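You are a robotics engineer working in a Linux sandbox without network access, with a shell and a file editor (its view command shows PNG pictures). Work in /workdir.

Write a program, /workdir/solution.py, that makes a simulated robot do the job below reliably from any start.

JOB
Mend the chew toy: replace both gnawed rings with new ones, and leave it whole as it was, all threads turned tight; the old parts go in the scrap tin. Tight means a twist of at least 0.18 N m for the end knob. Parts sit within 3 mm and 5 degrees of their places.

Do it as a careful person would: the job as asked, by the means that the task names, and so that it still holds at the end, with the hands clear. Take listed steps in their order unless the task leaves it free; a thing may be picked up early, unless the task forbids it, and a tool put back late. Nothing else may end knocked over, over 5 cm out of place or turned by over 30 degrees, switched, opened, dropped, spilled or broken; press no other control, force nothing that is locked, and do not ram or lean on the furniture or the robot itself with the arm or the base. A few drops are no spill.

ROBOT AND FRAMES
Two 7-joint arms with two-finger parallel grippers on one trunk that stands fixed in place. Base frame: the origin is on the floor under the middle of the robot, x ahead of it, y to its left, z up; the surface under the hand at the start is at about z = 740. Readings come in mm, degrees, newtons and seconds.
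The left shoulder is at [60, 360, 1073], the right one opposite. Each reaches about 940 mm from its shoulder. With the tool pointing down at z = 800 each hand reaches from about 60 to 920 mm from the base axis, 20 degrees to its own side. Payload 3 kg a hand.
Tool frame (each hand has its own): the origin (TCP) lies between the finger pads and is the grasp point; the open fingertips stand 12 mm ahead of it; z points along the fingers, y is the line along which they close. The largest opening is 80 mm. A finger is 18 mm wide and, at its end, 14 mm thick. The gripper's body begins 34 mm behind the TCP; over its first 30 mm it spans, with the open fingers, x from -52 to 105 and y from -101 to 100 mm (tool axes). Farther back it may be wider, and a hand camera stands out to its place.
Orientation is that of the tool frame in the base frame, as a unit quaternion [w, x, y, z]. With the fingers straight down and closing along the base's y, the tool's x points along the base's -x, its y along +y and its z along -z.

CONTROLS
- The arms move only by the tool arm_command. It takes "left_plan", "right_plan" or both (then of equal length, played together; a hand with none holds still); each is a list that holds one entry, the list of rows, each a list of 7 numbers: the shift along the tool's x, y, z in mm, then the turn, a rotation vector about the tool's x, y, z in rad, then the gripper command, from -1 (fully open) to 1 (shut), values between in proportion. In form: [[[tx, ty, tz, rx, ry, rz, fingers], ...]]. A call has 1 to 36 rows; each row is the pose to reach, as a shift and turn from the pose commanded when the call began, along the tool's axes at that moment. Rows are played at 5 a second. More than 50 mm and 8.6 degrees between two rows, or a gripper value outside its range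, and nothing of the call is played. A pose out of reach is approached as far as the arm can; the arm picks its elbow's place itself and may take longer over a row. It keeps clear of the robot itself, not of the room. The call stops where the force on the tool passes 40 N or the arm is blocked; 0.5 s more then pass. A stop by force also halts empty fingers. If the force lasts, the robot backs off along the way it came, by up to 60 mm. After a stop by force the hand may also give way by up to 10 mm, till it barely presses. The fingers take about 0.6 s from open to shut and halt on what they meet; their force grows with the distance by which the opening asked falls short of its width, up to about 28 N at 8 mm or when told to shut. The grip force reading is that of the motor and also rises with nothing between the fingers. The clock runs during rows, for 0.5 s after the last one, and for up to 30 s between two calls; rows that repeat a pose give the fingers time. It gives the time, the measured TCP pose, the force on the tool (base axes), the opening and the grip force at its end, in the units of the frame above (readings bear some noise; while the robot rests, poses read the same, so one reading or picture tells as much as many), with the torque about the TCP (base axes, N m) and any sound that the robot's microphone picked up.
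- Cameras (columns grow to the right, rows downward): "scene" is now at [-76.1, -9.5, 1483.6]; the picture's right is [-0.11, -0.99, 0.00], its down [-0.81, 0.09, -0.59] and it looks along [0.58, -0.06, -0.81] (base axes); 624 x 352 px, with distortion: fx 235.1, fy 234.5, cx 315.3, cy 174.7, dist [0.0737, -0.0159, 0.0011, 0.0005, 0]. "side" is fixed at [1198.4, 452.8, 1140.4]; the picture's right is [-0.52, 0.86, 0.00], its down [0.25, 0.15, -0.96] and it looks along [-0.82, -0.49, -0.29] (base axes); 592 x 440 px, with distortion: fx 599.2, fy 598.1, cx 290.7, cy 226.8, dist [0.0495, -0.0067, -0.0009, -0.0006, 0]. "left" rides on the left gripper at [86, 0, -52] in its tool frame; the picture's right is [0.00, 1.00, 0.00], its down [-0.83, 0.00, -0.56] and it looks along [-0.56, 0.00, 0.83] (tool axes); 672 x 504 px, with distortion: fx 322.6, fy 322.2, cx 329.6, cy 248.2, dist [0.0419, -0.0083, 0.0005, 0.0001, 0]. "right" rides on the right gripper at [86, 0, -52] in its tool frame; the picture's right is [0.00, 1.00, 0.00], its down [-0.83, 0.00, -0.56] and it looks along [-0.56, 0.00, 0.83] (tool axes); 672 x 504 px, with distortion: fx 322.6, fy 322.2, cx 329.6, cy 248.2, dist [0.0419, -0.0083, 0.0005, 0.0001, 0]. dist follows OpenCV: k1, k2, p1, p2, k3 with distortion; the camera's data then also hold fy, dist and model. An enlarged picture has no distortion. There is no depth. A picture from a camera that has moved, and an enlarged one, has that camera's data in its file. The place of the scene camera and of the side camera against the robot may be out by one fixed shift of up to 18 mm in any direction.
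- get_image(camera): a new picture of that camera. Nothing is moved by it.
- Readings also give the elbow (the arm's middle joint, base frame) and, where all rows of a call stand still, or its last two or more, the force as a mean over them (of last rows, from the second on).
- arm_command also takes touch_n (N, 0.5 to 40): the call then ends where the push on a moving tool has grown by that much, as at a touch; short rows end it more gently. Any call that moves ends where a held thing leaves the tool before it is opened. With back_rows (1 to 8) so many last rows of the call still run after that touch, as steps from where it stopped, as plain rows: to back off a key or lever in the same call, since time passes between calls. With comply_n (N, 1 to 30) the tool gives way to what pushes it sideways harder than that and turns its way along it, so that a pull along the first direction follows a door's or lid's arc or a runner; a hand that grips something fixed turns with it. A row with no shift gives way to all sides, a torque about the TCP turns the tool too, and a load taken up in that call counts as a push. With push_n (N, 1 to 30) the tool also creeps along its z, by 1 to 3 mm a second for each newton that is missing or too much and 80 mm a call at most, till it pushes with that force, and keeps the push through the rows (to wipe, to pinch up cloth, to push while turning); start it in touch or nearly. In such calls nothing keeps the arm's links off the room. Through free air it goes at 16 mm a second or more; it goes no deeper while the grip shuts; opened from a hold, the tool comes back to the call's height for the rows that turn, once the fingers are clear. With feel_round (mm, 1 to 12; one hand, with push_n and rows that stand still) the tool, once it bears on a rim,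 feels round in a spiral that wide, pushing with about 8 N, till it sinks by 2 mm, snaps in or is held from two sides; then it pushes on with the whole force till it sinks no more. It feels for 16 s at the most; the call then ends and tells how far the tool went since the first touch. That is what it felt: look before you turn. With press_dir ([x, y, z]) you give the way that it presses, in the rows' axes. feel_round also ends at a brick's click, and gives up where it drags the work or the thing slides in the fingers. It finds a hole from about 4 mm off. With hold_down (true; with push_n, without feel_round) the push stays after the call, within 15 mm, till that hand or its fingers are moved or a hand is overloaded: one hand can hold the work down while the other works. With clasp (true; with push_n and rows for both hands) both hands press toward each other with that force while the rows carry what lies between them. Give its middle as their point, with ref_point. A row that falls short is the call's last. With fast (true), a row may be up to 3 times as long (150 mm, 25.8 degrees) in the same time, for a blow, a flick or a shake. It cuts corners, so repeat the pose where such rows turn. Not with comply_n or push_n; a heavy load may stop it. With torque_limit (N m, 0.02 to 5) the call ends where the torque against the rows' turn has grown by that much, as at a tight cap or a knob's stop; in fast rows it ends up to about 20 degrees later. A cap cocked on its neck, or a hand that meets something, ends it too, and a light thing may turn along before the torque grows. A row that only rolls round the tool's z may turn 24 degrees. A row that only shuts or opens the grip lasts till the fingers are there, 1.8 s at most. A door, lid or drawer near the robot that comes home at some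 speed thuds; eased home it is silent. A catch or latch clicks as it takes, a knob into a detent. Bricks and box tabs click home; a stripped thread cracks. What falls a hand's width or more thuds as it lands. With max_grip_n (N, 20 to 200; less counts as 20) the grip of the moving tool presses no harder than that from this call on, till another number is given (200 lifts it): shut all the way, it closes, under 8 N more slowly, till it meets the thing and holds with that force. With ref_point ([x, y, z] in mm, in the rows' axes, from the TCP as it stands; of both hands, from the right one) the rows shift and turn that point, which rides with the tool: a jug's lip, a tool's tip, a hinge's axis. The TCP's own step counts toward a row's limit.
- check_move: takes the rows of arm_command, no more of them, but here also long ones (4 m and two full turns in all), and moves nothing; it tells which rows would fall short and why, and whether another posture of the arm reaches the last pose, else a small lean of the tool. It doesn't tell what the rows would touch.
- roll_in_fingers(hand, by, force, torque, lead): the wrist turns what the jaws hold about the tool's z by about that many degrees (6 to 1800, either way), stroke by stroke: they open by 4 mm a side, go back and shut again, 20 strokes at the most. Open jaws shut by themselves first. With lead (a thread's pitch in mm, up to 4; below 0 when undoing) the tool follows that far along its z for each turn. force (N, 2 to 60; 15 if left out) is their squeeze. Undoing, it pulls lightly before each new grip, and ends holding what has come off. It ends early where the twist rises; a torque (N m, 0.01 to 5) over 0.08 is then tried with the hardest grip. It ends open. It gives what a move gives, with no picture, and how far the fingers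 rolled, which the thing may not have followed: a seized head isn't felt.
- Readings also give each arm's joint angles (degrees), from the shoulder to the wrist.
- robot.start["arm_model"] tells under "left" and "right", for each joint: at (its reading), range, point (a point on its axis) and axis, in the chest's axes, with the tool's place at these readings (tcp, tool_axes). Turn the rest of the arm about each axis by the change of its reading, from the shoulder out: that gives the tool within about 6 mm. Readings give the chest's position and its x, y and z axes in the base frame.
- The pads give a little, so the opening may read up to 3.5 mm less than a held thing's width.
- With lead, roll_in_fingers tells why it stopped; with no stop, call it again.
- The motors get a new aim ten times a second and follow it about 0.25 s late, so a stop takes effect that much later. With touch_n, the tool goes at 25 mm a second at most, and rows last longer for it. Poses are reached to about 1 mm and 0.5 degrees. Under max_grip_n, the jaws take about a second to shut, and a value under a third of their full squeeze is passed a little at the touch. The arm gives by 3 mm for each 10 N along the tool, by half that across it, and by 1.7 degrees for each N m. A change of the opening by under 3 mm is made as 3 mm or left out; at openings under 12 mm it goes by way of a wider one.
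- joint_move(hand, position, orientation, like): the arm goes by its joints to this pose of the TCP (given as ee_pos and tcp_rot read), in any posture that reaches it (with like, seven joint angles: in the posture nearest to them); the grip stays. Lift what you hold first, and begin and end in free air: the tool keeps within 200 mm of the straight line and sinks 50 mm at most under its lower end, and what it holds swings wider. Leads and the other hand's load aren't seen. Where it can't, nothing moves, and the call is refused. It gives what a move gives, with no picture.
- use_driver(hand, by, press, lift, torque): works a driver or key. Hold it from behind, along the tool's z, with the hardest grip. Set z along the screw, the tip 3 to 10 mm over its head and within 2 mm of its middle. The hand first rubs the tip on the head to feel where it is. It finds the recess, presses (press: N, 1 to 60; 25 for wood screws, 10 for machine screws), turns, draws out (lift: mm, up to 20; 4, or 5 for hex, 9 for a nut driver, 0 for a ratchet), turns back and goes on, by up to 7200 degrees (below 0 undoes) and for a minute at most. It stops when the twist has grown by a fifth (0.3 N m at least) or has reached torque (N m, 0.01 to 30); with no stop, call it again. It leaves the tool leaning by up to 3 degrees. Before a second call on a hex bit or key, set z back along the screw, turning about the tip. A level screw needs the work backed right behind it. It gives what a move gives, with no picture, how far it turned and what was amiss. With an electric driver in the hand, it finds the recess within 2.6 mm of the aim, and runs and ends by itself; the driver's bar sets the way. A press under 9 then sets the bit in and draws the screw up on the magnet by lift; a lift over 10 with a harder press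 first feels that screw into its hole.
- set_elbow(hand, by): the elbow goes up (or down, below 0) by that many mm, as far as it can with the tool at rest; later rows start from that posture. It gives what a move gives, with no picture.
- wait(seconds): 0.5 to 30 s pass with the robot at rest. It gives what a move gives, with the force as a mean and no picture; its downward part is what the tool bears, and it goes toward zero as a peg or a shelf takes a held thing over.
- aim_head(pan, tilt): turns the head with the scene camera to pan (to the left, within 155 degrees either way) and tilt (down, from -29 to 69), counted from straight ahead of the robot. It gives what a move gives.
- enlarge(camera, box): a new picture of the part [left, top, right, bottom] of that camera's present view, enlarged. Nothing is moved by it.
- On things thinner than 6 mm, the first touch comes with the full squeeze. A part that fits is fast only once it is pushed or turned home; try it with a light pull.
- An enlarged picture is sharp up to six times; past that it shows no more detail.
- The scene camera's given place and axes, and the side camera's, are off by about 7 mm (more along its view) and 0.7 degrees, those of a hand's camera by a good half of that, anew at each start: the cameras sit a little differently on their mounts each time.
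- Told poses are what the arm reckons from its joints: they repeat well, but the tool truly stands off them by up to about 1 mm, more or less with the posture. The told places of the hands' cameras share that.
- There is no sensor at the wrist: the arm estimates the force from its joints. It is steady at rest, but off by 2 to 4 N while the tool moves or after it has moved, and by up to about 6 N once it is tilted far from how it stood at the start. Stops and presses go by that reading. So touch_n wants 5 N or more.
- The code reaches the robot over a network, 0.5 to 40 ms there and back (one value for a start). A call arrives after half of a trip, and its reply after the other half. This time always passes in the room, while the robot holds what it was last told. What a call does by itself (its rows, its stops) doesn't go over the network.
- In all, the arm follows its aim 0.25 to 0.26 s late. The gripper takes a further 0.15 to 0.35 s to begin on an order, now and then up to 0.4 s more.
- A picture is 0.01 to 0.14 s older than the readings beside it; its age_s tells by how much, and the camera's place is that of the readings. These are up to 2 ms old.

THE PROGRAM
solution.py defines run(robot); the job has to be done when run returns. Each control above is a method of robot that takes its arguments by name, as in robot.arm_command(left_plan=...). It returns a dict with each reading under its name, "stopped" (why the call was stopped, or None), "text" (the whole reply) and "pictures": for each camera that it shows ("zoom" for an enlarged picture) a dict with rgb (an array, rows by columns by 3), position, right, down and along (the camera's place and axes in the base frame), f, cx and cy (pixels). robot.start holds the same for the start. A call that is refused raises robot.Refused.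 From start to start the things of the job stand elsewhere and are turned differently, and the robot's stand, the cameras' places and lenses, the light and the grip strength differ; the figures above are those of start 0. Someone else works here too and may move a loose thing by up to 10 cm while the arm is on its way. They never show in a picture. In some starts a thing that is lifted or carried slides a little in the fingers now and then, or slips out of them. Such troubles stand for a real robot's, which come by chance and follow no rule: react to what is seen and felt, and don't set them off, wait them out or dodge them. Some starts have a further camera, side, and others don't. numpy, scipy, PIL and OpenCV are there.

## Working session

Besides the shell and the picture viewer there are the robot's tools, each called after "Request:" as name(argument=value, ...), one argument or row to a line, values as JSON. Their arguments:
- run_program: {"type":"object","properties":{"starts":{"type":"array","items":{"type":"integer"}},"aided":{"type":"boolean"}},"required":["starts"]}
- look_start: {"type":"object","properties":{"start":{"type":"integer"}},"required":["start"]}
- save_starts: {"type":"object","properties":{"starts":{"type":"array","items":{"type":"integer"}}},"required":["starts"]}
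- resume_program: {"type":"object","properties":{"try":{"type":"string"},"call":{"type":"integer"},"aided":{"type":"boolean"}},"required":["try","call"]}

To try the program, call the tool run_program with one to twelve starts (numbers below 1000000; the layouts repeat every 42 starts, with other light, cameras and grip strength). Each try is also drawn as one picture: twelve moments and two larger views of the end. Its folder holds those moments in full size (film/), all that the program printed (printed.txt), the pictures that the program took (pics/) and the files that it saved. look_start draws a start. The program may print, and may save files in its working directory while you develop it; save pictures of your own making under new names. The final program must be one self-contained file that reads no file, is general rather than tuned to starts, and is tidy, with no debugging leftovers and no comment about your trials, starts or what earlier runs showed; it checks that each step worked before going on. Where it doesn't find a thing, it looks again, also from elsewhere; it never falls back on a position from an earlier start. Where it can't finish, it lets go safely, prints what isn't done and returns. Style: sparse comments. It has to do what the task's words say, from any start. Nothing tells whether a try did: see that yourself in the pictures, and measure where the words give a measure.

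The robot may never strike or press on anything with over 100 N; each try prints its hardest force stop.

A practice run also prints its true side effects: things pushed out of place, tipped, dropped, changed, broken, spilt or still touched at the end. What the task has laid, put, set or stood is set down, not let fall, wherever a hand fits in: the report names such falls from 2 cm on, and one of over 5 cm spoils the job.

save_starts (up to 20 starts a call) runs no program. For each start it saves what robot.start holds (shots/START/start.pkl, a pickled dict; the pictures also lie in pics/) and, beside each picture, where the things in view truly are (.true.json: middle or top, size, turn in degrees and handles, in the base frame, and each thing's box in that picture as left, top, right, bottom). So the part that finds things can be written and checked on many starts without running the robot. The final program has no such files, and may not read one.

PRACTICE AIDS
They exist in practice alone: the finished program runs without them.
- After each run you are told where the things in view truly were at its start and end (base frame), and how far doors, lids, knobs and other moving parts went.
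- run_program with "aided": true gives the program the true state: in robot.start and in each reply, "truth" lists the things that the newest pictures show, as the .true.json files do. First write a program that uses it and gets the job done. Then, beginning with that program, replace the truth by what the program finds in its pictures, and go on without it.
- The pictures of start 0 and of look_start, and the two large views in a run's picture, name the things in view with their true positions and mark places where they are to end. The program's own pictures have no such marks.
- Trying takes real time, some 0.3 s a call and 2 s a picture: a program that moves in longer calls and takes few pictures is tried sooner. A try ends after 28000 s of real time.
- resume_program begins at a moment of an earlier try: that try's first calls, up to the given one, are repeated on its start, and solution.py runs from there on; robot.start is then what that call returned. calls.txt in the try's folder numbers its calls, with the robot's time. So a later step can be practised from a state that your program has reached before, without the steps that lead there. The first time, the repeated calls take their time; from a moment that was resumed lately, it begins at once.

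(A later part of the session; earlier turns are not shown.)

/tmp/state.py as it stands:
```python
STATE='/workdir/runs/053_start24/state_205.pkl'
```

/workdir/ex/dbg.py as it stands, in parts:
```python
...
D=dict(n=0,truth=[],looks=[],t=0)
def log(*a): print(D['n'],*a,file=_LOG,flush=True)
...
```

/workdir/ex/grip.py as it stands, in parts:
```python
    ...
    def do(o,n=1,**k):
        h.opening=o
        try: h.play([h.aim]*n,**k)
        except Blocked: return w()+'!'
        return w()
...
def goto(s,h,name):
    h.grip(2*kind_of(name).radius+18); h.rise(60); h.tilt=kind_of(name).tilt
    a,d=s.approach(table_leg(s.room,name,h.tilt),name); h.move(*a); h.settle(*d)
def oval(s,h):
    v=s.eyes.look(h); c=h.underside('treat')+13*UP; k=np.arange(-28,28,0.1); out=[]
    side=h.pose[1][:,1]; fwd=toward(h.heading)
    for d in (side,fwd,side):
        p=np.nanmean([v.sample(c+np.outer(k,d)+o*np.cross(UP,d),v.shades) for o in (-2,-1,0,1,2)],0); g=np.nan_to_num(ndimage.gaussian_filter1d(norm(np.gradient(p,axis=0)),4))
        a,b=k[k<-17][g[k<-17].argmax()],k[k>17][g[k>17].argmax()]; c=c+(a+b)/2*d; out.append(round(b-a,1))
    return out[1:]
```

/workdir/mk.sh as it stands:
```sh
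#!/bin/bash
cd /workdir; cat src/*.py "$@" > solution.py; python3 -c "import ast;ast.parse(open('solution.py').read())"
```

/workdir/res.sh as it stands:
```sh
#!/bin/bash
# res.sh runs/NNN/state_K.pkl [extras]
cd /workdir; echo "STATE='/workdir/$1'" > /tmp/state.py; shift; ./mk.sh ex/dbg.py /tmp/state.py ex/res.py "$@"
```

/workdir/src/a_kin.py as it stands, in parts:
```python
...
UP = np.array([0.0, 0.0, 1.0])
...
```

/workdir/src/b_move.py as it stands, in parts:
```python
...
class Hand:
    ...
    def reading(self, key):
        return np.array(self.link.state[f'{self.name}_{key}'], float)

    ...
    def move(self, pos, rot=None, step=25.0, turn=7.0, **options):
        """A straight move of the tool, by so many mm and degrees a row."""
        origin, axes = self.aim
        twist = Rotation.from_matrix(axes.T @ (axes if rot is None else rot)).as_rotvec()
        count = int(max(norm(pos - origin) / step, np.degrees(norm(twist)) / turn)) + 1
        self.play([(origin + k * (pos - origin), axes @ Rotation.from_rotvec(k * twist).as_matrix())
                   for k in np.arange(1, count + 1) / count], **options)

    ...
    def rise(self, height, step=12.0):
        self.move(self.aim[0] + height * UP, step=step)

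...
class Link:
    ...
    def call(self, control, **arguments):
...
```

```bash
cd /workdir && cat ex/dbg.py ex/res.py ex/grip.py ex/tmp.py; ls ex; cat dr.sh edit.py
```

```text
import os, json, time, traceback
np.set_printoptions(precision=1, suppress=True, linewidth=220)
_LOG=open('log.txt','w') if 'runs' in os.getcwd() else None
START=int(os.getcwd().split('start')[-1]) if _LOG else -1
D=dict(n=0,truth=[],looks=[],t=0)
def log(*a): print(D['n'],*a,file=_LOG,flush=True)
def hook(cls,name,after=None,before=None):
    f=getattr(cls,name)
    def g(self,*a,**k):
        if before: before(self,*a,**k)
        try: r=f(self,*a,**k)
        except Trouble as e:
            if not getattr(e,'told',0): e.told=1; log('!! TROUBLE in',name,':',e,'<',' '.join(x.name for x in traceback.extract_tb(e.__traceback__) if x.name!='g'))
            raise
        if after: after(self,r,*a,**k)
        return r
    setattr(cls,name,g)
def _called(self,r,control,**k):
    D['n']+=1; D['t']=r.get('clock',D['t'])
    if r.get('truth'):
        was,D['truth']=D['truth'],[t for t in r['truth'] if 'centre' in t]
        inside={x.name for x in traceback.extract_stack()}
        for t in D['truth']:
            for u in was:
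                if t['name']==u['name'] and not t['name'].endswith(('ring','knob','shirt','scrap')) and norm(np.subtract(t['centre'],u['centre']))>(2.5 if 'axle' in t['name'] else 0) and not('axle' in t['name'] and inside&{'make_tight','knob_lifts_off','stroke','seize_knob'}) and sum(x['name']==t['name'] for x in was+D['truth'])==2:
                    log('!  moved',t['name'],u['centre'],t['centre'],control,[x.name for x in traceback.extract_stack() if x.name!='g'][-6:-2])
            if t['name']=='leaflet' and control!='get_image':
                rm=Room(); rm.leaflet=at(t['centre']+96.5*toward(t['yaw']-90),t['yaw']+180)
                for h in D['hands']:
                    (b,rad),_=h.balls(h.joints[None]); g=rm.leaflet_gap(b[0])-rad
                    if g.min()<12 and 'stroke' not in inside: log('!  near leaflet',h.name,round(g.min(),1),'ball',g.argmin(),'link',h.arm.link[g.argmin()])
        for h in D.get('hands',()):
            old=D.get(h.name); D[h.name]=None
            if h.part and h.holding:
                p,R=h.pose; t=min(D['truth'],key=lambda t:norm(t['centre']-p)+1000*(h.part.split()[0] not in t['name']))
                now=np.append((t['centre']-p)@spin(UP,h.heading),t.get('tilt',0)); D[h.name]=now
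                if old is not None and (norm((now-old)[:3])>2.6 or abs(now-old)[3]>3 and 'gnawed' not in h.part): log('!  slide',h.part,control,old,now)
    extra=[l for l in r['text'].split('\n') if not l.startswith(('clock','left_','right_','chest','head','left joints','right joints','taken','stops so far','hardest press','stopped in')) and 'times; it' not in l]
    if (extra or r['stopped']) and not any(x.name=='knob_gap' for x in traceback.extract_stack()): log('!  #',control,'|',r['stopped'],'|',extra)
    if control=='joint_move':
        d=np.abs(np.array(r[k['hand']+'_joint angles'])-k['like']).max()
        if d>12: log('!  posture off by',round(d),np.array(k['like']),r[k['hand']+'_joint angles'])
hook(Link,'call',_called)
_jm=Hand.joint_move
def _joint_move(s,q):
    try: _jm(s,q)
    except Blocked:
        Q=np.linspace(s.joints,q,6); log('!  blocked',s.name,s.joints,q,s.other.joints,s.clearance(Q),s.arm.forward(Q)[0][:,2]); raise
Hand.joint_move=_joint_move
def _save(s,step):
    import pickle
    if _LOG: pickle.dump((D.setdefault('step',0),vars(s.room),s.eyes.lenses,s.hand.name,[({k:v for k,v in vars(h).items() if k not in('link','room','arm','other')},vars(h.arm)) for h in s.hands]),open(f"state_{D['n']}.pkl",'wb'))
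    D['step']+=1
hook(Job,'persist',None,_save)
hook(Job,'__init__',lambda s,r,robot:D.update(hands=s.hands,job=s))
def _looked(self,v,hand,*a):
    p,R=hand.pose; who=[x.name for x in traceback.extract_stack() if x.name not in('g','_looked','<lambda>','<genexpr>')]
    D['looks'].append(dict(n=D['n'],label=who[-1],up=who[-2],hand=hand.name,pos=p.tolist(),rot=R.tolist(),width=hand.width,lens=np.median(self.lenses[hand.name] or [np.zeros(6)],0).tolist(),part=hand.part,stack=list(self.room.stack),spots={k:v.tolist() for k,v in self.room.spots.items()},scrapped={k:v.tolist() for k,v in self.room.scrapped.items()},leaflet=np.ravel(self.room.leaflet).tolist(),lost=D.get('lost'),truth=[{k:t[k] for k in ('name','centre','yaw','tilt') if k in t} for t in D['truth']]))
    if _LOG: json.dump(D['looks'],open('looks.json','w'))
hook(Eyes,'look',_looked)
def tr(*names): return ' | '.join(f"{t['name'][:6]} {[int(v) for v in t['centre']]} y{int(t['yaw'])} t{t['tilt']}" for t in D['truth'] if any(n in t['name'] for n in names))
def true_of(name): return tr({'toy':'axle'}.get(name,name.split()[0]))
_find=find
def find(view,shape,places,step,count=1):
    S=_find(view,shape,places,step,count); D['scores']=' '.join(f'{s.score:.2f}' for s in S); return S
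hook(Eyes,'note',lambda s,r,view,name,mid,reach:log('   note' if r else '!  note',name,r,D['scores'],s.room.place_of(name) if r else '',true_of(name)))
hook(Eyes,'sights',lambda s,r,view,name,mid,reach,count=1:reach>300 and log('   sights',name,[(f'{x.score:.2f}',x.place.round().tolist()) for x in r]))
hook(Eyes,'find_leaflet',lambda s,r,h:log('   leaflet',D['scores'],s.room.leaflet))
def _surveyed(s,r,h):
    log('   survey',s.room.spots,s.room.tin,len(s.room.bare))
    if _LOG: np.save('bare.npy',s.room.bare)
hook(Eyes,'survey',_surveyed)
_fl=find_lie
def find_lie(views,name,centres):
    t=time.process_time(); r=_fl(views,name,centres)
    log('!  lie',name,len(views),round(r.score,2),r.centre,r.score and (round(np.degrees(np.arccos(r.axis[2]))),round(bearing(r.axis))),true_of(name),f'{time.process_time()-t:.1f}s'); return r
hook(Hand,'lower',lambda s,r,d,step:log('      lowered',r,s.pose[0]-D['p0'],s.pose[0]-s.aim[0]),lambda s,*a,**k:D.update(p0=s.pose[0]))
hook(Job,'set_right',lambda s,r,n,l:log('!  righted',s.hand.name,s.hand.tilt,round(s.hand.sag,1),s.hand.pose[1][:,2].round(2).tolist(),true_of(n)))
hook(Hand,'check_load',None,lambda s:s.part and not s.holding and log('!  slack',s.width,s.reading('gripper_force')))
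hook(Eyes,'vacant',lambda s,r,h,xy:log('   vacant' if r else '!  vacant',r,xy))
hook(Eyes,'ring_offset',lambda s,r,h:log('   held',r,D['scores'],h.underside(h.part),true_of(h.part)))
hook(Eyes,'new_in_tin',lambda s,r,v,n:log('   in tin' if r else '!  in tin',r,D['scores'],s.room.scrapped,tr('gnawed')))
hook(Eyes,'tops_axle',lambda s,r,h,n:log('   tops' if r else '!  tops',n,r,D['scores'],tr('axle'),true_of(n)))
hook(Eyes,'knob_clings',lambda s,r,h:log('!  clings' if r else '   clings',r))
hook(Job,'knob_gap',lambda s,r:log('   gap' if abs(r)<1.2 else '!  gap',round(r,1),tr('axle','knob')))
hook(Eyes,'spacer_height',lambda s,r,h:log('   band',round(r,1),h.pose[0],tr('axle','knob')))
hook(Hand,'twist',lambda s,r,angle,pitch=0:pitch and abs(angle)!=4 and log('      twist',round(angle,1),'T',s.link.state[s.name+'_ft_torque'][2],'F',s.reading('contact_force'),'p',s.pose[0],'aim',s.aim[0]))
hook(Job,'close_on',lambda s,r,n:n!='knob' and log('      grip',s.hand.name,n,s.hand.width,s.hand.reading('gripper_force')))
hook(Job,'approach',lambda s,r,*a,**k:log('      at',s.hand.name,s.hand.pose[0],'heading',round(s.hand.heading),'clear',s.hand.clearance(s.hand.joints[None],a[0].skip)))
_cw=carry_way
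def carry_way(a,b,turn,bend,height,count):
    D['way']=(turn,bend,height,count); D['poses']=_cw(a,b,turn,bend,height,count); return D['poses']
def _carried(s,r,leg,limit):
    if not r: return log('!  no carry',s.part,round(limit))
    q,w=s.trace(D['q0'][None],D['poses'][0][None],D['poses'][1][None],('table',)); e=np.abs(q[0]-s.joints).max()
    log('!  carried' if e>20 else '      carried',np.array(D['way']),'hazard',s.room.hazard(D['poses'][0]).sum().round(1),'strain',w,'off',round(e),s.joints)
hook(Hand,'carry',_carried,lambda s,*a:D.update(q0=s.joints))
hook(Eyes,'adjust_leaflet',lambda s,r,v:log('   adjusted',s.room.leaflet,round(s.leaflet_score,2),[at(t['centre']+96.5*toward(t['yaw']-90),wrap(t['yaw']+180)) for t in D['truth'] if t['name']=='leaflet']))
hook(Job,'recover',None,lambda s,n:D.update(lost=n))
hook(Job,'bring',None,lambda s,n,g:log('== bring',n,g,'t',D['t']))
for _n in ('survey','screw_down','make_tight','recover','back_off','withdraw'):
    hook(Job,_n,None,lambda s,*a,_n=_n:log('==',_n,*a,'t',D['t'],s.hand.pose[0],s.hand.width))

def TWEAK(s): pass
def _resumed(s,robot):
    import pickle
    step,room,lenses,name,hands=pickle.load(open(STATE,'rb'))
    s.link,s.room=Link(robot),Room(); vars(s.room).update(room); s.hands=[]
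    for h,a in hands:
        H=Hand.__new__(Hand); H.arm=Arm.__new__(Arm); vars(H).update(h,link=s.link,room=s.room); vars(H.arm).update(a); s.hands.append(H)
    s.hands[0].other,s.hands[1].other=s.hands[::-1]; s.hand=s.hands[HANDS.index(name)]
    s.eyes=Eyes(s.link,s.room); s.eyes.lenses=lenses
    D.update(job=s,hands=s.hands,step=step,n=int(STATE.split('_')[-1][:-4]))
    for H in s.hands: H.aim=H.pose; H.opening=H.opening if H.part else H.width
    TWEAK(s)
    all_steps=list(Job.steps(s)); s.steps=lambda:all_steps[step:]
Job.__init__=_resumed

def TWEAK(s):
    h=s.hand=min(s.hands,key=lambda h:h.pose[0][2])
    def w(): return f"{h.width}/{h.reading('gripper_force')}"
    def do(o,n=1,**k):
        h.opening=o
        try: h.play([h.aim]*n,**k)
        except Blocked: return w()+'!'
        return w()
    TEST(s,h,do)
    Job.steps=lambda s:[]; Job.withdraw=lambda s:0
def goto(s,h,name):
    h.grip(2*kind_of(name).radius+18); h.rise(60); h.tilt=kind_of(name).tilt
    a,d=s.approach(table_leg(s.room,name,h.tilt),name); h.move(*a); h.settle(*d)
def oval(s,h):
    v=s.eyes.look(h); c=h.underside('treat')+13*UP; k=np.arange(-28,28,0.1); out=[]
    side=h.pose[1][:,1]; fwd=toward(h.heading)
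    for d in (side,fwd,side):
        p=np.nanmean([v.sample(c+np.outer(k,d)+o*np.cross(UP,d),v.shades) for o in (-2,-1,0,1,2)],0); g=np.nan_to_num(ndimage.gaussian_filter1d(norm(np.gradient(p,axis=0)),4))
        a,b=k[k<-17][g[k<-17].argmax()],k[k>17][g[k>17].argmax()]; c=c+(a+b)/2*d; out.append(round(b-a,1))
    return out[1:]

def TEST(s,h,do):
    log('>',*oval(s,h))
    for o in (38.8,38.8,38.2,38.2,37.6,37.6,37,37,36.3,36.3,35.6,35,34):
        log('>',o,do(o,2),do(o,30),do(64,6),*oval(s,h))
aided.py
dbg.py
drop.py
e1.py
e10.py
e11.py
e12.py
e13.py
e2.py
e3.py
e4.py
e5.py
e6.py
e7.py
e8.py
e9.py
g0.py
g1.py
grip.py
lib.py
peek.py
res.py
t_routes.py
tmp.py
for d in "$@"; do echo "-- $d $(tail -1 $d/printed.txt | cut -c1-100)"; grep -E "DROP|lie .* 4 0|TROUBLE|! +#|moved|near leaf|blocked|righted|slack" $d/log.txt | grep -v "on purpose\|heard: thud" | sed 's/the commanded pose.*//' | cut -c1-${W:-165} | head -${N:-30}; done
def sub(path,*pairs):
    s=open(path).read()
    for a,b in pairs:
        assert s.count(a)==1,(path,a,s.count(a))
        s=s.replace(a,b)
    open(path,'w').write(s)
def cut(path,a,b,new):
    s=open(path).read(); i=s.index(a); j=s.index(b,i) if b else len(s)
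    open(path,'w').write(s[:i]+new+s[j:])
```

```bash
cd /workdir && cat > ex/tmp.py <<'E'

def TEST(s,h,do):
    log('>',*oval(s,h))
    for o in [38.6]*14:
        log('>',o,do(o,2),do(o,30),do(64,6),*oval(s,h))
    goto(s,h,'treat 2')
    log('>',*oval(s,h))
    for o in [37.6]*10:
        log('>',o,do(o,2),do(o,30),do(64,6),*oval(s,h))
E
./res.sh runs/053_start24/state_205.pkl ex/grip.py ex/tmp.py; grep -h "grip " runs/05[3]*/log.txt runs/049*/log.txt | awk '{print $4,$5,$6,$7}' | grep -v "^nub\|^spacer" | paste - - - - | head -30
```

```text
gnawed 2 42.2 13.2	gnawed 1 42.0 16.6	treat 1 42.5 17.9	treat 2 42.7 17.4
gnawed 2 42.9 10.7	gnawed 1 42.9 11.7	treat 1 42.9 10.6	treat 1 43.3 10.9
treat 2 42.5 9.7	gnawed 2 41.0 17.3	gnawed 1 41.4 16.7	treat 1 38.6 6.3
treat 1 37.2 10.5	gnawed 2 42.2 11.7	gnawed 1 42.2 12.8	treat 1 42.0 9.5
treat 2 42.4 9.6	gnawed 2 41.7 14.6	gnawed 1 42.6 15.8	treat 1 42.6 16.9
treat 2 42.6 14.9	gnawed 2 42.1 13.8	gnawed 1 41.7 13.2	treat 1 42.8 16.5
treat 2 42.8 16.1	gnawed 2 42.9 13.4	gnawed 1 42.1 10.5	treat 1 42.9 12.5
treat 1 43.2 12.5	treat 2 42.9 12.2	gnawed 2 42.5 11.0	gnawed 1 42.9 11.6
treat 1 42.9 10.6	treat 2 42.9 10.4	gnawed 2 41.9 10.0	gnawed 1 42.9 12.8
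treat 1 42.2 9.1	treat 2 41.9 8.9	gnawed 2 42.9 13.9	gnawed 1 42.4 13.5
treat 1 42.4 10.7	treat 2 42.4 10.5	gnawed 2 42.1 13.3	gnawed 1 42.5 17.3
treat 1 42.5 16.7	treat 2 42.2 14.3	treat 2 42.6 17.3	gnawed 2 42.2 10.1
gnawed 1 42.6 12.4	treat 1 42.8 11.2	treat 2 42.2 10.8	gnawed 2 42.9 13.2
gnawed 1 42.9 12.1	treat 1 43.3 10.5	treat 1 42.9 11.2	treat 1 43.3 10.5
treat 1 42.9 11.7	treat 1 43.3 10.1	treat 1 43.3 10.9	treat 1 43.3 10.8
treat 1 43.3 10.4	treat 1 43.3 11.2	treat 1 42.9 10.8	treat 1 42.9 10.8
treat 1 42.9 11.2	gnawed 2 40.8 11.5	gnawed 1 41.3 19.0	treat 1 41.0 14.0
treat 2 40.9 10.5	treat 2 40.9 10.5	treat 2 40.9 10.2	treat 2 40.2 7.7
gnawed 2 41.9 14.6	gnawed 1 41.6 13.7	treat 1 41.3 12.9	treat 2 41.6 13.2
gnawed 2 42.4 19.3	gnawed 2 42.4 18.8	gnawed 1 41.9 18.0	treat 1 41.7 14.4
treat 2 42.1 13.5	gnawed 2 42.8 11.2	gnawed 1 42.8 10.9	treat 1 43.0 13.3
treat 2 43.0 10.5	gnawed 2 42.3 15.8	gnawed 1 42.0 10.6	treat 1 42.6 15.5
treat 2 42.0 13.6	gnawed 2 42.8 10.4	gnawed 1 42.2 8.0	treat 1 42.4 8.3
treat 2 42.4 7.1	gnawed 2 42.1 19.3	gnawed 1 41.9 15.6	treat 1 42.1 17.5
treat 2 42.4 19.1			
```

Request:
resume_program(
  try="053_start24",
  call=211,
  aided=true,
)

```text
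start 24: the program ran to its end; ended at 572 s after 110 calls; force stops 0; side effects: ct treat1 broken; ct treat2 broken; picture: runs/059_start24/film.png
truly, at the start (base frame, mm): chew toy axle middle [662.0, 37.0, 797.0], turned 153.0 degrees; nub ring middle [662.0, 37.0, 777.0], turned 153.0 degrees; new treat ring middle [844.0, -26.0, 747.0], turned -142.0 degrees; spacer ring middle [662.0, 37.0, 805.0], turned 153.0 degrees; new treat ring middle [561.0, -21.0, 747.0], turned -75.0 degrees; nub ring middle [662.0, 37.0, 833.0], turned 153.0 degrees; end knob middle [662.0, 37.0, 855.0], turned 153.0 degrees; gnawed ring middle [662.0, 37.0, 791.0], turned 153.0 degrees; gnawed ring middle [662.0, 37.0, 819.0], turned 153.0 degrees; scrap top [354.0, 16.0, 744.0], turned -180.0 degrees; leaflet middle [499.0, -240.0, 873.0], turned 176.0 degrees; scrap tin middle [354.0, 16.0, 751.0], turned -180.0 degrees
truly, at the end (base frame, mm): chew toy axle middle [679.0, 27.0, 797.0], turned 171.0 degrees; nub ring middle [678.0, 27.0, 777.0], turned 171.0 degrees; new treat ring middle [844.0, -27.0, 747.0], turned -145.0 degrees; spacer ring middle [632.0, 149.0, 747.0], turned 110.0 degrees; new treat ring middle [561.0, -21.0, 747.0], turned -75.0 degrees; nub ring middle [744.0, 110.0, 747.0], turned -160.0 degrees; end knob middle [534.0, 99.0, 755.0], turned 76.0 degrees; gnawed ring middle [354.0, -13.0, 751.0], turned -140.0 degrees; gnawed ring middle [353.0, 46.0, 751.0], turned 129.0 degrees; scrap top [354.0, 16.0, 744.0], turned -180.0 degrees; folded teal t-shirt middle [879.0, -368.0, 771.0], turned 2.0 degrees; folded teal t-shirt middle [875.0, -370.0, 750.0], turned -1.0 degrees; leaflet middle [499.0, -240.0, 873.0], turned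 176.0 degrees
solution.py:1816: RuntimeWarning: Mean of empty slice
  p=np.nanmean([v.sample(c+np.outer(k,d)+o*np.cross(UP,d),v.shades) for o in (-2,-1,0,1,2)],0); g=np.nan_to_num(ndimage.gaussian_filter1d(norm(np.gradient(p,axis=0)),4))
The chew toy is mended.
```

```bash
cd /workdir && cut -c1-200 runs/059_start24/log.txt; python3 - <<'E'
import json,glob
f=sorted(glob.glob('/workdir/runs/059_start24/pics/*.true.json'))
print(f[:3],len(f))
if f:
    print(json.dumps(json.load(open(f[-1])))[:1500])
E
```

```text
206 > 46.0 44.9
207 !  # arm_command | stopped in row 2 (left hand): the held thing left the tool; the commanded pose is now the measured one | []
210 > 38.6 34.8/25.1! 38.6/0.1 63.6/0.2 45.8 38.0
214 > 38.6 38.6/0.2 38.6/0.2 63.6/0.0 45.8 38.0
218 > 38.6 38.6/0.1 38.6/0.1 63.6/0.1 45.8 38.0
222 > 38.6 38.6/0.0 38.6/0.1 63.6/0.0 45.8 38.0
226 > 38.6 38.6/0.0 38.6/0.0 63.6/0.1 45.8 38.0
230 > 38.6 38.6/0.0 38.6/0.0 63.6/0.1 45.8 38.0
234 > 38.6 38.6/0.0 38.6/0.0 63.6/0.0 45.8 38.0
238 > 38.6 38.6/0.0 38.6/0.0 63.6/0.1 45.8 38.0
242 > 38.6 38.6/0.0 38.6/0.0 63.6/0.1 45.8 38.0
246 > 38.6 38.6/0.2 38.6/0.1 63.6/0.0 45.8 38.0
250 > 38.6 38.6/0.0 38.6/0.0 63.6/0.1 45.8 38.0
254 > 38.6 38.6/0.0 38.6/0.0 63.6/0.0 45.8 38.0
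258 > 38.6 38.6/0.0 38.6/0.0 63.6/0.0 45.8 38.0
262 > 38.6 38.6/0.0 38.6/0.1 63.6/0.0 45.8 38.0
269 !  moved chew toy axle [664.0, 38.0, 797.0] [679.0, 27.0, 797.0] joint_move ['goto', 'approach', 'travel', '_joint_move']
270    note treat 2 True 1.00 [843.9 -27.3   0. ] new tr [844, -26, 747] y-142 t0 | new tr [561, -21, 747] y-75 t0
270       at left [842.1 -22.2 807. ] heading -40 clear [26.9]
275 > 45.5 45.1
279 > 37.6 39.1/11.7 39.1/11.4 64.1/0.0 45.6 42.7
283 > 37.6 39.1/10.8 39.1/10.2 64.1/0.2 45.5 42.6
287 > 37.6 39.2/10.1 39.2/10.2 64.2/0.1 45.2 43.0
291 > 37.6 39.2/10.0 39.2/10.2 64.2/0.0 45.2 43.0
295 > 37.6 39.1/10.3 39.1/10.5 64.1/0.1 45.9 43.0
299 > 37.6 39.0/11.6 39.1/10.8 64.1/0.1 45.2 43.0
303 > 37.6 38.9/13.0 38.9/12.5 63.8/0.0 45.5 42.9
307 > 37.6 39.0/10.7 39.0/11.0 64.0/0.1 45.5 42.8
311 > 37.6 39.0/10.1 39.0/10.9 64.0/0.1 45.7 42.8
315 > 37.6 39.1/10.4 39.1/10.5 64.1/0.1 45.9 42.8
[] 0
```

```bash
cd /workdir && cat > ex/tmp.py <<'E'

def TEST(s,h,do):
    log('>',*oval(s,h))
    def tdo(*a,**k):
        t=D['t']; r=do(*a,**k); return r+f"({D['t']-t:.1f})"
    for o in (45,44.5,44,43.5,43,42.5,42):
        out=[]
        for k in range(10):
            out.append(tdo(o,2)); do(64,1)
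        log('>',o,*out,*oval(s,h))
E
./res.sh runs/053_start24/state_205.pkl ex/grip.py ex/tmp.py
```

```text
(no output)
```

Request:
resume_program(
  try="053_start24",
  call=211,
)

```text
start 24: the program ran to its end; ended at 476 s after 148 calls; force stops 0; side effects: ct treat2 broken; picture: runs/060_start24/film.png
truly, at the start (base frame, mm): chew toy axle middle [662.0, 37.0, 797.0], turned 153.0 degrees; nub ring middle [662.0, 37.0, 777.0], turned 153.0 degrees; new treat ring middle [844.0, -26.0, 747.0], turned -142.0 degrees; spacer ring middle [662.0, 37.0, 805.0], turned 153.0 degrees; new treat ring middle [561.0, -21.0, 747.0], turned -75.0 degrees; nub ring middle [662.0, 37.0, 833.0], turned 153.0 degrees; end knob middle [662.0, 37.0, 855.0], turned 153.0 degrees; gnawed ring middle [662.0, 37.0, 791.0], turned 153.0 degrees; gnawed ring middle [662.0, 37.0, 819.0], turned 153.0 degrees; scrap top [354.0, 16.0, 744.0], turned -180.0 degrees; leaflet middle [499.0, -240.0, 873.0], turned 176.0 degrees; scrap tin middle [354.0, 16.0, 751.0], turned -180.0 degrees
truly, at the end (base frame, mm): chew toy axle middle [664.0, 38.0, 797.0], turned 170.0 degrees; nub ring middle [665.0, 37.0, 777.0], turned 170.0 degrees; new treat ring middle [844.0, -26.0, 747.0], turned -142.0 degrees; spacer ring middle [632.0, 149.0, 747.0], turned 110.0 degrees; new treat ring middle [561.0, -21.0, 747.0], turned -75.0 degrees; nub ring middle [744.0, 110.0, 747.0], turned -160.0 degrees; end knob middle [534.0, 99.0, 755.0], turned 76.0 degrees; gnawed ring middle [354.0, -13.0, 751.0], turned -140.0 degrees; gnawed ring middle [353.0, 46.0, 751.0], turned 129.0 degrees; scrap top [354.0, 16.0, 744.0], turned -180.0 degrees; scrap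 tin middle [354.0, 16.0, 751.0], turned -180.0 degrees; leaflet middle [499.0, -240.0, 873.0], turned 176.0 degrees
solution.py:1816: RuntimeWarning: Mean of empty slice
  p=np.nanmean([v.sample(c+np.outer(k,d)+o*np.cross(UP,d),v.shades) for o in (-2,-1,0,1,2)],0); g=np.nan_to_num(ndimage.gaussian_filter1d(norm(np.gradient(p,axis=0)),4))
The chew toy is mended.
```

```bash
cd /workdir && grep '>' runs/060_start24/log.txt | cut -c1-220
```

```text
206 > 46.0 44.9
227 > 45 45.4/0.0(308.9) 45.4/0.2(1.4) 45.4/0.2(1.3) 45.4/0.1(1.3) 45.4/0.1(1.3) 45.4/0.1(1.3) 45.4/0.0(1.2) 45.4/0.1(1.3) 45.4/0.0(1.3) 45.4/0.0(1.1) 45.9 44.8
248 > 44.5 44.4/0.2(1.4) 44.5/0.0(1.1) 44.5/0.0(1.3) 44.5/0.1(1.7) 44.5/0.1(1.3) 44.5/0.0(1.3) 44.5/0.1(1.1) 44.5/0.0(1.4) 44.5/0.0(1.3) 44.5/0.0(1.3) 45.9 44.9
269 > 44 44.5/0.1(1.1) 44.5/0.1(1.1) 44.5/0.1(1.3) 44.5/0.0(1.3) 44.5/0.2(1.3) 44.5/0.1(1.3) 44.5/0.1(1.4) 44.5/0.1(1.1) 44.5/0.1(1.3) 44.5/0.1(1.3) 45.9 44.9
290 > 43.5 43.3/0.1(2.1) 43.3/0.0(1.3) 43.3/0.0(1.4) 43.3/0.0(1.3) 43.3/0.1(1.1) 43.3/0.0(1.3) 43.3/0.1(1.3) 43.3/0.0(1.4) 43.3/0.0(1.3) 43.3/0.1(1.6) 45.7 42.0
311 > 43 43.3/0.1(1.3) 43.3/0.0(1.5) 43.3/0.1(1.3) 43.3/0.0(1.3) 43.3/0.1(1.1) 43.3/0.0(1.4) 43.3/0.1(1.3) 43.3/0.1(1.3) 43.3/0.1(1.3) 43.3/0.1(1.3) 45.8 42.0
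332 > 42.5 42.2/0.0(1.2) 42.2/0.1(1.3) 42.2/0.1(1.3) 42.2/0.1(1.3) 42.2/0.0(1.4) 42.2/0.1(1.3) 42.2/0.0(1.4) 42.2/0.0(1.1) 42.2/0.0(1.3) 42.2/0.1(1.3) 45.8 42.0
353 > 42 42.2/0.0(1.4) 42.2/0.0(1.3) 42.2/0.0(1.4) 42.2/0.1(1.3) 42.2/0.0(1.3) 42.2/0.2(1.4) 42.2/0.0(1.3) 42.2/0.1(1.4) 42.2/0.0(1.1) 42.2/0.1(1.3) 45.8 42.0
```

```bash
cd /workdir && cat > ex/tmp.py <<'E'

def TEST(s,h,do):
    def tdo(*a,**k):
        t=D['t']; r=do(*a,**k); return r+f"({D['t']-t:.1f})"
    h.rise(60)
    for name,asks in (('spacer',(53,52,51,50,49,48,47)),('knob',(57,56,55,54,53,51))):
        goto(s,h,name)
        for o in asks:
            out=[]
            for k in range(8):
                out.append(tdo(o,2)); do(72,1)
            log('>',name,o,*out)
        h.rise(60)
E
./res.sh runs/053_start24/state_205.pkl ex/grip.py ex/tmp.py
```

```text
(no output)
```

Request:
resume_program(
  try="053_start24",
  call=211,
)

```text
start 24: the program ran to its end; ended at 609 s after 231 calls; force stops 0; side effects: none; picture: runs/061_start24/film.png
truly, at the start (base frame, mm): chew toy axle middle [662.0, 37.0, 797.0], turned 153.0 degrees; nub ring middle [662.0, 37.0, 777.0], turned 153.0 degrees; new treat ring middle [844.0, -26.0, 747.0], turned -142.0 degrees; spacer ring middle [662.0, 37.0, 805.0], turned 153.0 degrees; new treat ring middle [561.0, -21.0, 747.0], turned -75.0 degrees; nub ring middle [662.0, 37.0, 833.0], turned 153.0 degrees; end knob middle [662.0, 37.0, 855.0], turned 153.0 degrees; gnawed ring middle [662.0, 37.0, 791.0], turned 153.0 degrees; gnawed ring middle [662.0, 37.0, 819.0], turned 153.0 degrees; scrap top [354.0, 16.0, 744.0], turned -180.0 degrees; leaflet middle [499.0, -240.0, 873.0], turned 176.0 degrees; scrap tin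 middle [354.0, 16.0, 751.0], turned -180.0 degrees
truly, at the end (base frame, mm): chew toy axle middle [664.0, 38.0, 797.0], turned 170.0 degrees; nub ring middle [665.0, 37.0, 777.0], turned 170.0 degrees; new treat ring middle [844.0, -26.0, 747.0], turned -142.0 degrees; spacer ring middle [631.0, 150.0, 747.0], turned 107.0 degrees; new treat ring middle [561.0, -21.0, 747.0], turned -75.0 degrees; nub ring middle [744.0, 110.0, 747.0], turned -160.0 degrees; end knob middle [533.0, 98.0, 755.0], turned 77.0 degrees; gnawed ring middle [354.0, -13.0, 751.0], turned -140.0 degrees; gnawed ring middle [353.0, 46.0, 751.0], turned 129.0 degrees; scrap top [354.0, 16.0, 744.0], turned -180.0 degrees; scrap tin middle [354.0, 16.0, 751.0], turned -180.0 degrees; leaflet middle [499.0, -240.0, 873.0], turned 176.0 degrees
The chew toy is mended.
```

```bash
cd /workdir && grep '>' runs/061_start24/log.txt | cut -c1-220
```

```text
232 > spacer 53 53.4/0.1(1.4) 53.4/0.0(1.3) 53.4/0.1(1.4) 53.4/0.0(1.3) 53.4/0.0(1.3) 53.4/0.0(1.3) 53.4/0.1(1.3) 53.4/0.2(1.2)
248 > spacer 52 51.4/6.3(1.1) 51.4/6.4(1.6) 51.4/6.4(1.1) 51.4/6.4(1.7) 51.4/6.2(1.1) 51.4/6.2(1.1) 51.2/6.4(1.6) 51.4/6.2(1.5)
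264 > spacer 51 51.2/6.8(1.3) 51.1/7.1!(1.5) 51.2/7.1(1.5) 51.2/7.1(1.5) 51.1/6.4(1.5) 47.5/27.8!(1.3) 51.6/4.7(1.1) 51.7/5.2(1.3)
280 > spacer 50 51.2/6.4(1.3) 50.0/40.0!(1.6) 51.1/6.7(1.3) 47.2/29.9!(1.5) 47.2/29.9!(1.5) 47.2/29.6!(1.6) 47.2/29.5!(1.5) 50.5/1.4!(1.9)
296 > spacer 49 50.4/10.1(1.8) 50.3/10.5(2.0) 46.9/32.6!(1.5) 50.2/12.2(1.6) 50.6/13.4(2.0) 50.3/9.9(1.9) 46.9/32.4!(1.3) 50.2/11.2(1.6)
312 > spacer 48 49.8/12.9(1.8) 49.4/14.0(2.1) 49.4/15.0(1.8) 49.8/12.1(2.1) 49.9/11.4(2.0) 50.2/15.2(1.9) 49.4/13.7(2.0) 49.4/14.1(2.0)
328 > spacer 47 49.1/15.7(2.0) 48.8/17.6(2.1) 49.3/15.8(2.3) 49.2/15.1(2.0) 49.1/16.5(2.0) 49.3/15.2(2.0) 49.1/16.4(2.0) 49.2/14.8(2.0)
355 > knob 57 57.2/0.4(1.3) 57.2/0.0(1.2) 57.2/0.0(1.3) 57.2/0.2(1.3) 57.2/0.0(1.1) 57.2/0.0(1.3) 57.2/0.0(1.4) 57.2/0.2(1.1)
371 > knob 56 56.8/17.6(1.1) 56.8/17.5(1.5) 56.8/18.0(1.1) 56.8/17.7(1.5) 56.8/17.5(1.5) 56.8/17.7(1.2) 56.8/18.0(1.1) 56.8/17.7(1.5)
387 > knob 55 56.8/17.7(1.1) 56.8/17.8(1.3) 56.8/18.0(1.6) 56.8/17.2(1.5) 56.8/17.7(1.6) 56.8/17.4(1.1) 56.8/17.3(1.5) 56.8/17.1(1.5)
403 > knob 54 56.8/22.1(1.3) 56.8/22.1(1.4) 56.8/22.4(1.3) 56.8/22.3(1.3) 56.6/22.4(1.3) 56.6/22.3(1.3) 56.6/21.4(1.4) 56.6/21.6(1.3)
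419 > knob 53 56.6/26.2(1.9) 56.6/26.5(1.6) 56.6/25.9(1.9) 56.6/26.5(1.8) 56.6/26.4(2.0) 56.6/26.3(1.7) 56.6/26.5(1.8) 56.6/26.2(1.9)
435 > knob 51 56.6/44.2(1.3) 56.6/44.0(1.9) 56.6/43.9(1.8) 56.6/44.0(1.3) 56.6/44.4(1.6) 56.6/43.0(1.4) 56.6/43.6(1.6) 56.6/44.3(1.4)
```

```bash
cd /workdir && grep '#' runs/060_start24/log.txt | cut -c1-160; cat > ex/tmp.py <<'E'

def TEST(s,h,do):
    def w(): return f"{h.width}/{h.reading('gripper_force')}"
    def att(f,*a,**k):
        t=D['t']
        try: f(*a,**k); r=w()
        except Blocked: r=w()+'!'
        return r+f"({D['t']-t:.1f})"
    h.rise(60)
    for name,asks in (('spacer',(52,51,50.5,50,49.5,49,48.5)),):
        goto(s,h,name)
        p,R=h.aim
        for o in asks:
            for k in range(4):
                h.move(p+UP,R)
                h.opening=o
                a=att(h.move,p,R)
                b=att(s.link.call,'wait',seconds=1.5)
                c=att(h.play,[(p+(i%2)*2*UP,R) for i in range(35)])
                log('>',name,o,a,b,c); do(72,1)
        h.rise(60)
E
./res.sh runs/053_start24/state_205.pkl ex/grip.py ex/tmp.py
```

```text
(no output)
```

Request:
resume_program(
  try="053_start24",
  call=211,
)

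```text
start 24: the program ran to its end; ended at 668 s after 153 calls; force stops 0; side effects: none; picture: runs/062_start24/film.png
truly, at the start (base frame, mm): chew toy axle middle [662.0, 37.0, 797.0], turned 153.0 degrees; nub ring middle [662.0, 37.0, 777.0], turned 153.0 degrees; new treat ring middle [844.0, -26.0, 747.0], turned -142.0 degrees; spacer ring middle [662.0, 37.0, 805.0], turned 153.0 degrees; new treat ring middle [561.0, -21.0, 747.0], turned -75.0 degrees; nub ring middle [662.0, 37.0, 833.0], turned 153.0 degrees; end knob middle [662.0, 37.0, 855.0], turned 153.0 degrees; gnawed ring middle [662.0, 37.0, 791.0], turned 153.0 degrees; gnawed ring middle [662.0, 37.0, 819.0], turned 153.0 degrees; scrap top [354.0, 16.0, 744.0], turned -180.0 degrees; leaflet middle [499.0, -240.0, 873.0], turned 176.0 degrees; scrap tin middle [354.0, 16.0, 751.0], turned -180.0 degrees
truly, at the end (base frame, mm): chew toy axle middle [664.0, 38.0, 797.0], turned 170.0 degrees; nub ring middle [665.0, 37.0, 777.0], turned 170.0 degrees; new treat ring middle [844.0, -26.0, 747.0], turned -142.0 degrees; spacer ring middle [632.0, 148.0, 747.0], turned 105.0 degrees; new treat ring middle [561.0, -21.0, 747.0], turned -75.0 degrees; nub ring middle [744.0, 110.0, 747.0], turned -160.0 degrees; end knob middle [534.0, 99.0, 755.0], turned 76.0 degrees; gnawed ring middle [354.0, -13.0, 751.0], turned -140.0 degrees; gnawed ring middle [353.0, 46.0, 751.0], turned 129.0 degrees; scrap top [354.0, 16.0, 744.0], turned -180.0 degrees; scrap tin middle [354.0, 16.0, 751.0], turned -180.0 degrees; leaflet middle [499.0, -240.0, 873.0], turned 176.0 degrees
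The chew toy is mended.
```

```bash
cd /workdir && grep '[>#]' runs/062_start24/log.txt | cut -c1-140
```

```text
221 > spacer 52 51.4/6.6(1.3) 51.4/6.4(2.0) 51.4/6.9(7.5)
226 > spacer 52 51.4/6.1(1.3) 51.4/6.4(2.0) 51.4/6.5(7.5)
231 > spacer 52 51.4/6.5(1.3) 51.4/5.6(2.0) 51.4/6.4(7.5)
236 > spacer 52 51.4/6.1(1.3) 51.4/6.7(2.0) 51.4/6.1(7.5)
241 > spacer 51 51.2/7.1(1.3) 51.2/6.6(2.0) 51.4/7.6(7.5)
244 !  # arm_command | stopped in row 1 (left hand): the held thing left the tool; the commanded pose is now the measured one | []
246 !  # arm_command | stopped in row 1 (left hand): the held thing left the tool; the commanded pose is now the measured one | []
246 > spacer 51 51.1/6.8!(1.5) 51.1/6.8(2.0) 51.1/7.3!(0.5)
249 !  # arm_command | stopped in row 1 (left hand): the held thing left the tool; the commanded pose is now the measured one | []
251 > spacer 51 47.5/28.1!(1.4) 51.8/5.0(2.0) 51.8/4.8(7.5)
256 > spacer 51 51.7/4.7(1.2) 51.7/4.4(2.0) 51.8/4.0(7.5)
259 !  # arm_command | stopped in row 1 (left hand): the held thing left the tool; the commanded pose is now the measured one | []
261 > spacer 50.5 47.3/29.4!(1.3) 50.9/4.4(2.0) 51.4/5.6(7.5)
266 > spacer 50.5 50.9/7.7(1.3) 50.9/7.3(2.0) 51.0/7.9(7.5)
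271 > spacer 50.5 48.6/33.3(0.9) 51.1/6.5(2.0) 51.1/6.5(7.5)
276 > spacer 50.5 51.4/5.8(1.1) 51.4/5.7(2.0) 51.4/5.3(7.5)
279 !  # arm_command | stopped in row 1 (left hand): the held thing left the tool; the commanded pose is now the measured one | []
281 > spacer 50 47.8/32.6!(1.6) 49.7/1.1(2.0) 51.1/5.9(7.5)
284 !  # arm_command | stopped in row 1 (left hand): the held thing left the tool; the commanded pose is now the measured one | []
286 > spacer 50 47.0/29.1!(1.3) 50.8/7.0(2.0) 50.9/7.2(7.5)
289 !  # arm_command | stopped in row 1 (left hand): the held thing left the tool; the commanded pose is now the measured one | []
291 > spacer 50 50.4/0.1!(1.5) 50.8/7.2(2.0) 50.8/7.5(7.5)
294 !  # arm_command | stopped in row 1 (left hand): the held thing left the tool; the commanded pose is now the measured one | []
296 > spacer 50 47.0/29.6!(1.3) 50.2/3.1(2.0) 50.9/6.1(7.5)
301 > spacer 49.5 49.8/15.3(1.3) 50.8/6.6(2.0) 50.8/7.0(7.5)
304 !  # arm_command | stopped in row 1 (left hand): the held thing left the tool; the commanded pose is now the measured one | []
306 > spacer 49.5 47.0/32.6!(1.5) 46.8/31.8(2.0) 46.8/31.1(7.6)
309 !  # arm_command | stopped in row 1 (left hand): the held thing left the tool; the commanded pose is now the measured one | []
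311 > spacer 49.5 46.8/30.7!(1.4) 47.0/30.4(2.0) 50.5/7.4(7.5)
314 !  # arm_command | stopped in row 1 (left hand): the held thing left the tool; the commanded pose is now the measured one | []
316 > spacer 49.5 46.8/30.5!(1.5) 50.4/8.1(2.0) 50.4/7.9(7.5)
319 !  # arm_command | stopped in row 1 (left hand): the held thing left the tool; the commanded pose is now the measured one | []
321 > spacer 49 46.7/31.0!(1.7) 46.7/32.0(2.0) 46.7/31.7(7.5)
326 > spacer 49 50.4/7.1(1.1) 50.4/7.8(2.0) 50.4/7.3(7.5)
329 !  # arm_command | stopped in row 1 (left hand): the held thing left the tool; the commanded pose is now the measured one | []
331 > spacer 49 46.7/30.9!(1.5) 46.7/32.0(2.0) 46.7/31.2(7.5)
336 > spacer 49 50.4/7.5(1.1) 50.4/7.8(2.0) 50.4/7.6(7.5)
341 > spacer 48.5 49.8/10.7(1.8) 49.8/10.4(2.0) 49.8/10.8(7.5)
346 > spacer 48.5 49.0/14.6(0.9) 49.6/11.3(2.0) 49.6/11.2(7.5)
351 !  # arm_command | stopped in row 1 (left hand): the held thing left the tool; the commanded pose is now the measured one | []
351 > spacer 48.5 49.0/14.2(0.9) 46.4/32.7(2.0) 46.4/32.8!(0.4)
356 > spacer 48.5 50.2/10.1(2.1) 49.7/11.7(2.0) 49.7/11.8(7.5)
```

```bash
cd /workdir && cat > ex/tmp.py <<'E'

def TEST(s,h,do):
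    def w(): return f"{h.width}/{h.reading('gripper_force'):.0f}"
    def att(f,*a,**k):
        t=D['t']
        try: f(*a,**k); r=w()
        except Blocked: r=w()+'!'
        return r
    def seq(asks):
        rows=[[0,0,-0.6*((len(asks)-1-i)%2),0,0,0,1-o/40] for i,o in enumerate(asks)]
        t=D['t']; r=s.link.call('arm_command',**{h.name+'_plan':[rows]}); h.opening=asks[-1]
        return w()+('!' if r['stopped'] else '')+(f"({D['t']-t:.1f})" if abs(D['t']-t-0.5-0.2*len(asks))>0.15 else '')
    h.rise(60)
    goto(s,h,'spacer')
    p,R=h.aim
    for first in (72,55.5):
      for n in (1,2,3):
        for then in (51,52):
            out=[]
            for k in range(6):
                if first<70: do(first,1)
                out.append(seq([50]*n+[then]*(12-n))); do(72,1)
            log('>',first,n,then,*out)
    h.rise(60)
E
./res.sh runs/053_start24/state_205.pkl ex/grip.py ex/tmp.py
```

```text
(no output)
```

Request:
resume_program(
  try="053_start24",
  call=211,
)

```text
start 24: the program ran to its end; ended at 678 s after 194 calls; force stops 0; side effects: none; picture: runs/063_start24/film.png
truly, at the start (base frame, mm): chew toy axle middle [662.0, 37.0, 797.0], turned 153.0 degrees; nub ring middle [662.0, 37.0, 777.0], turned 153.0 degrees; new treat ring middle [844.0, -26.0, 747.0], turned -142.0 degrees; spacer ring middle [662.0, 37.0, 805.0], turned 153.0 degrees; new treat ring middle [561.0, -21.0, 747.0], turned -75.0 degrees; nub ring middle [662.0, 37.0, 833.0], turned 153.0 degrees; end knob middle [662.0, 37.0, 855.0], turned 153.0 degrees; gnawed ring middle [662.0, 37.0, 791.0], turned 153.0 degrees; gnawed ring middle [662.0, 37.0, 819.0], turned 153.0 degrees; scrap top [354.0, 16.0, 744.0], turned -180.0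 degrees; leaflet middle [499.0, -240.0, 873.0], turned 176.0 degrees; scrap tin middle [354.0, 16.0, 751.0], turned -180.0 degrees
truly, at the end (base frame, mm): chew toy axle middle [664.0, 38.0, 797.0], turned 170.0 degrees; nub ring middle [665.0, 37.0, 777.0], turned 170.0 degrees; new treat ring middle [844.0, -26.0, 747.0], turned -142.0 degrees; spacer ring middle [633.0, 141.0, 747.0], turned 106.0 degrees; new treat ring middle [561.0, -21.0, 747.0], turned -75.0 degrees; nub ring middle [744.0, 110.0, 747.0], turned -160.0 degrees; end knob middle [534.0, 99.0, 755.0], turned 76.0 degrees; gnawed ring middle [354.0, -13.0, 751.0], turned -140.0 degrees; gnawed ring middle [353.0, 46.0, 751.0], turned 129.0 degrees; scrap top [354.0, 16.0, 744.0], turned -180.0 degrees; scrap tin middle [354.0, 16.0, 751.0], turned -180.0 degrees; leaflet middle [499.0, -240.0, 873.0], turned 176.0 degrees
The chew toy is mended.
```

```bash
cd /workdir && grep '[>]' runs/063_start24/log.txt | cut -c1-140
```

```text
230 > 72 1 51 50.6/10(3.5) 51.2/7(3.3) 51.5/6(3.1) 51.7/5(3.6) 50.5/9(3.3) 50.4/10(3.5)
242 > 72 1 52 52.2/3(3.5) 50.8/8(3.5) 51.1/7(3.4) 50.8/8(3.5) 50.4/9(3.4) 50.3/10(3.5)
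254 > 72 2 51 51.6/4(4.1) 51.0/6(3.3) 51.4/3(3.8) 50.5/7(3.5) 50.5/7(3.5) 51.5/3(3.6)
266 > 72 2 52 50.5/7(3.5) 50.8/6(3.4) 53.2/0(3.1) 50.5/7(3.6) 50.5/7(3.5) 50.8/6(3.3)
278 > 72 3 51 46.8/28!(1.4) 50.5/7(3.3) 46.9/28!(1.5) 50.4/8(3.1) 50.5/7(3.4) 46.9/28!(1.5)
290 > 72 3 52 52.0/1(3.9) 50.4/7(3.4) 50.5/7(3.3) 50.5/7(3.5) 46.9/29!(1.4) 50.4/8(3.5)
308 > 55.5 1 51 50.4/8(3.5) 50.5/7(3.3) 50.5/7(3.5) 50.4/8(3.4) 50.4/8(3.5) 50.4/7(3.3)
326 > 55.5 1 52 51.4/3(3.1) 50.5/7(3.3) 51.4/4(3.1) 50.5/7(3.3) 50.5/7(3.3) 51.4/4(3.2)
344 > 55.5 2 51 50.4/8(3.5) 50.5/7(3.1) 50.5/8(3.6) 50.5/7(3.5) 50.8/6(3.1) 50.4/8(3.1)
362 > 55.5 2 52 50.5/8(3.3) 52.0/1(3.8) 50.4/8(3.3) 50.5/7(3.5) 50.4/8(3.4) 50.3/8(3.1)
380 > 55.5 3 51 50.5/7(3.5) 50.5/8(3.2) 50.5/7(3.5) 50.4/7(3.1) 50.4/7(3.1) 50.5/7(3.1)
398 > 55.5 3 52 50.4/7(3.6) 50.3/7(3.1) 50.4/6(3.3) 50.3/7(3.1) 46.8/28!(1.2) 50.3/8(3.3)
```

```bash
cd /workdir && cat >> ex/grip.py <<'E'
def w(h): return f"{h.width}/{h.reading('gripper_force'):.0f}"
def att(h,f,*a,**k):
    try: f(*a,**k); return w(h)
    except Blocked: return w(h)+'!'
def seq(h,asks,dz=0.6):
    rows=[[0,0,-dz*((len(asks)-1-i)%2),0,0,0,1-o/40] for i,o in enumerate(asks)]
    t=D['t']; r=h.link.call('arm_command',**{h.name+'_plan':[rows]}); h.opening=asks[-1]
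    return w(h)+('!' if r['stopped'] else '')
E
cat > ex/tmp.py <<'E'

def TEST(s,h,do):
    p,R=h.aim
    for T,then in ((41.5,42.5),(40.5,41.5),(39.6,40.6),(39.6,40.0)):
      for n in (1,2):
            out=[]
            for k in range(7):
                do(48,1)
                out.append(seq(h,[T]*n+[then]*(8-n))+'>'+att(h,h.play,[(p+(i%2)*2*UP,R) for i in range(11)])); do(64,1)
            log('>',T,n,then,*out,*oval(s,h))
    h.rise(60)
E
./res.sh runs/053_start24/state_205.pkl ex/grip.py ex/tmp.py
```

```text
(no output)
```

Request:
resume_program(
  try="053_start24",
  call=211,
)

```text
start 24: the program ran to its end; ended at 754 s after 233 calls; force stops 0; side effects: ct treat2 broken; picture: runs/064_start24/film.png
truly, at the start (base frame, mm): chew toy axle middle [662.0, 37.0, 797.0], turned 153.0 degrees; nub ring middle [662.0, 37.0, 777.0], turned 153.0 degrees; new treat ring middle [844.0, -26.0, 747.0], turned -142.0 degrees; spacer ring middle [662.0, 37.0, 805.0], turned 153.0 degrees; new treat ring middle [561.0, -21.0, 747.0], turned -75.0 degrees; nub ring middle [662.0, 37.0, 833.0], turned 153.0 degrees; end knob middle [662.0, 37.0, 855.0], turned 153.0 degrees; gnawed ring middle [662.0, 37.0, 791.0], turned 153.0 degrees; gnawed ring middle [662.0, 37.0, 819.0], turned 153.0 degrees; scrap top [354.0, 16.0, 744.0], turned -180.0 degrees; leaflet middle [499.0, -240.0, 873.0], turned 176.0 degrees; scrap tin middle [354.0, 16.0, 751.0], turned -180.0 degrees
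truly, at the end (base frame, mm): chew toy axle middle [664.0, 38.0, 797.0], turned 170.0 degrees; nub ring middle [665.0, 37.0, 777.0], turned 170.0 degrees; new treat ring middle [844.0, -26.0, 747.0], turned -142.0 degrees; spacer ring middle [632.0, 149.0, 747.0], turned 110.0 degrees; new treat ring middle [563.0, -19.0, 747.0], turned -75.0 degrees; nub ring middle [744.0, 110.0, 747.0], turned -160.0 degrees; end knob middle [534.0, 99.0, 755.0], turned 76.0 degrees; gnawed ring middle [354.0, -13.0, 751.0], turned -140.0 degrees; gnawed ring middle [353.0, 46.0, 751.0], turned 129.0 degrees; scrap top [354.0, 16.0, 744.0], turned -180.0 degrees; leaflet middle [499.0, -240.0, 873.0], turned 176.0 degrees; scrap tin middle [354.0, 16.0, 751.0], turned -180.0 degrees
solution.py:1816: RuntimeWarning: Mean of empty slice
  p=np.nanmean([v.sample(c+np.outer(k,d)+o*np.cross(UP,d),v.shades) for o in (-2,-1,0,1,2)],0); g=np.nan_to_num(ndimage.gaussian_filter1d(norm(np.gradient(p,axis=0)),4))
The chew toy is mended.
```

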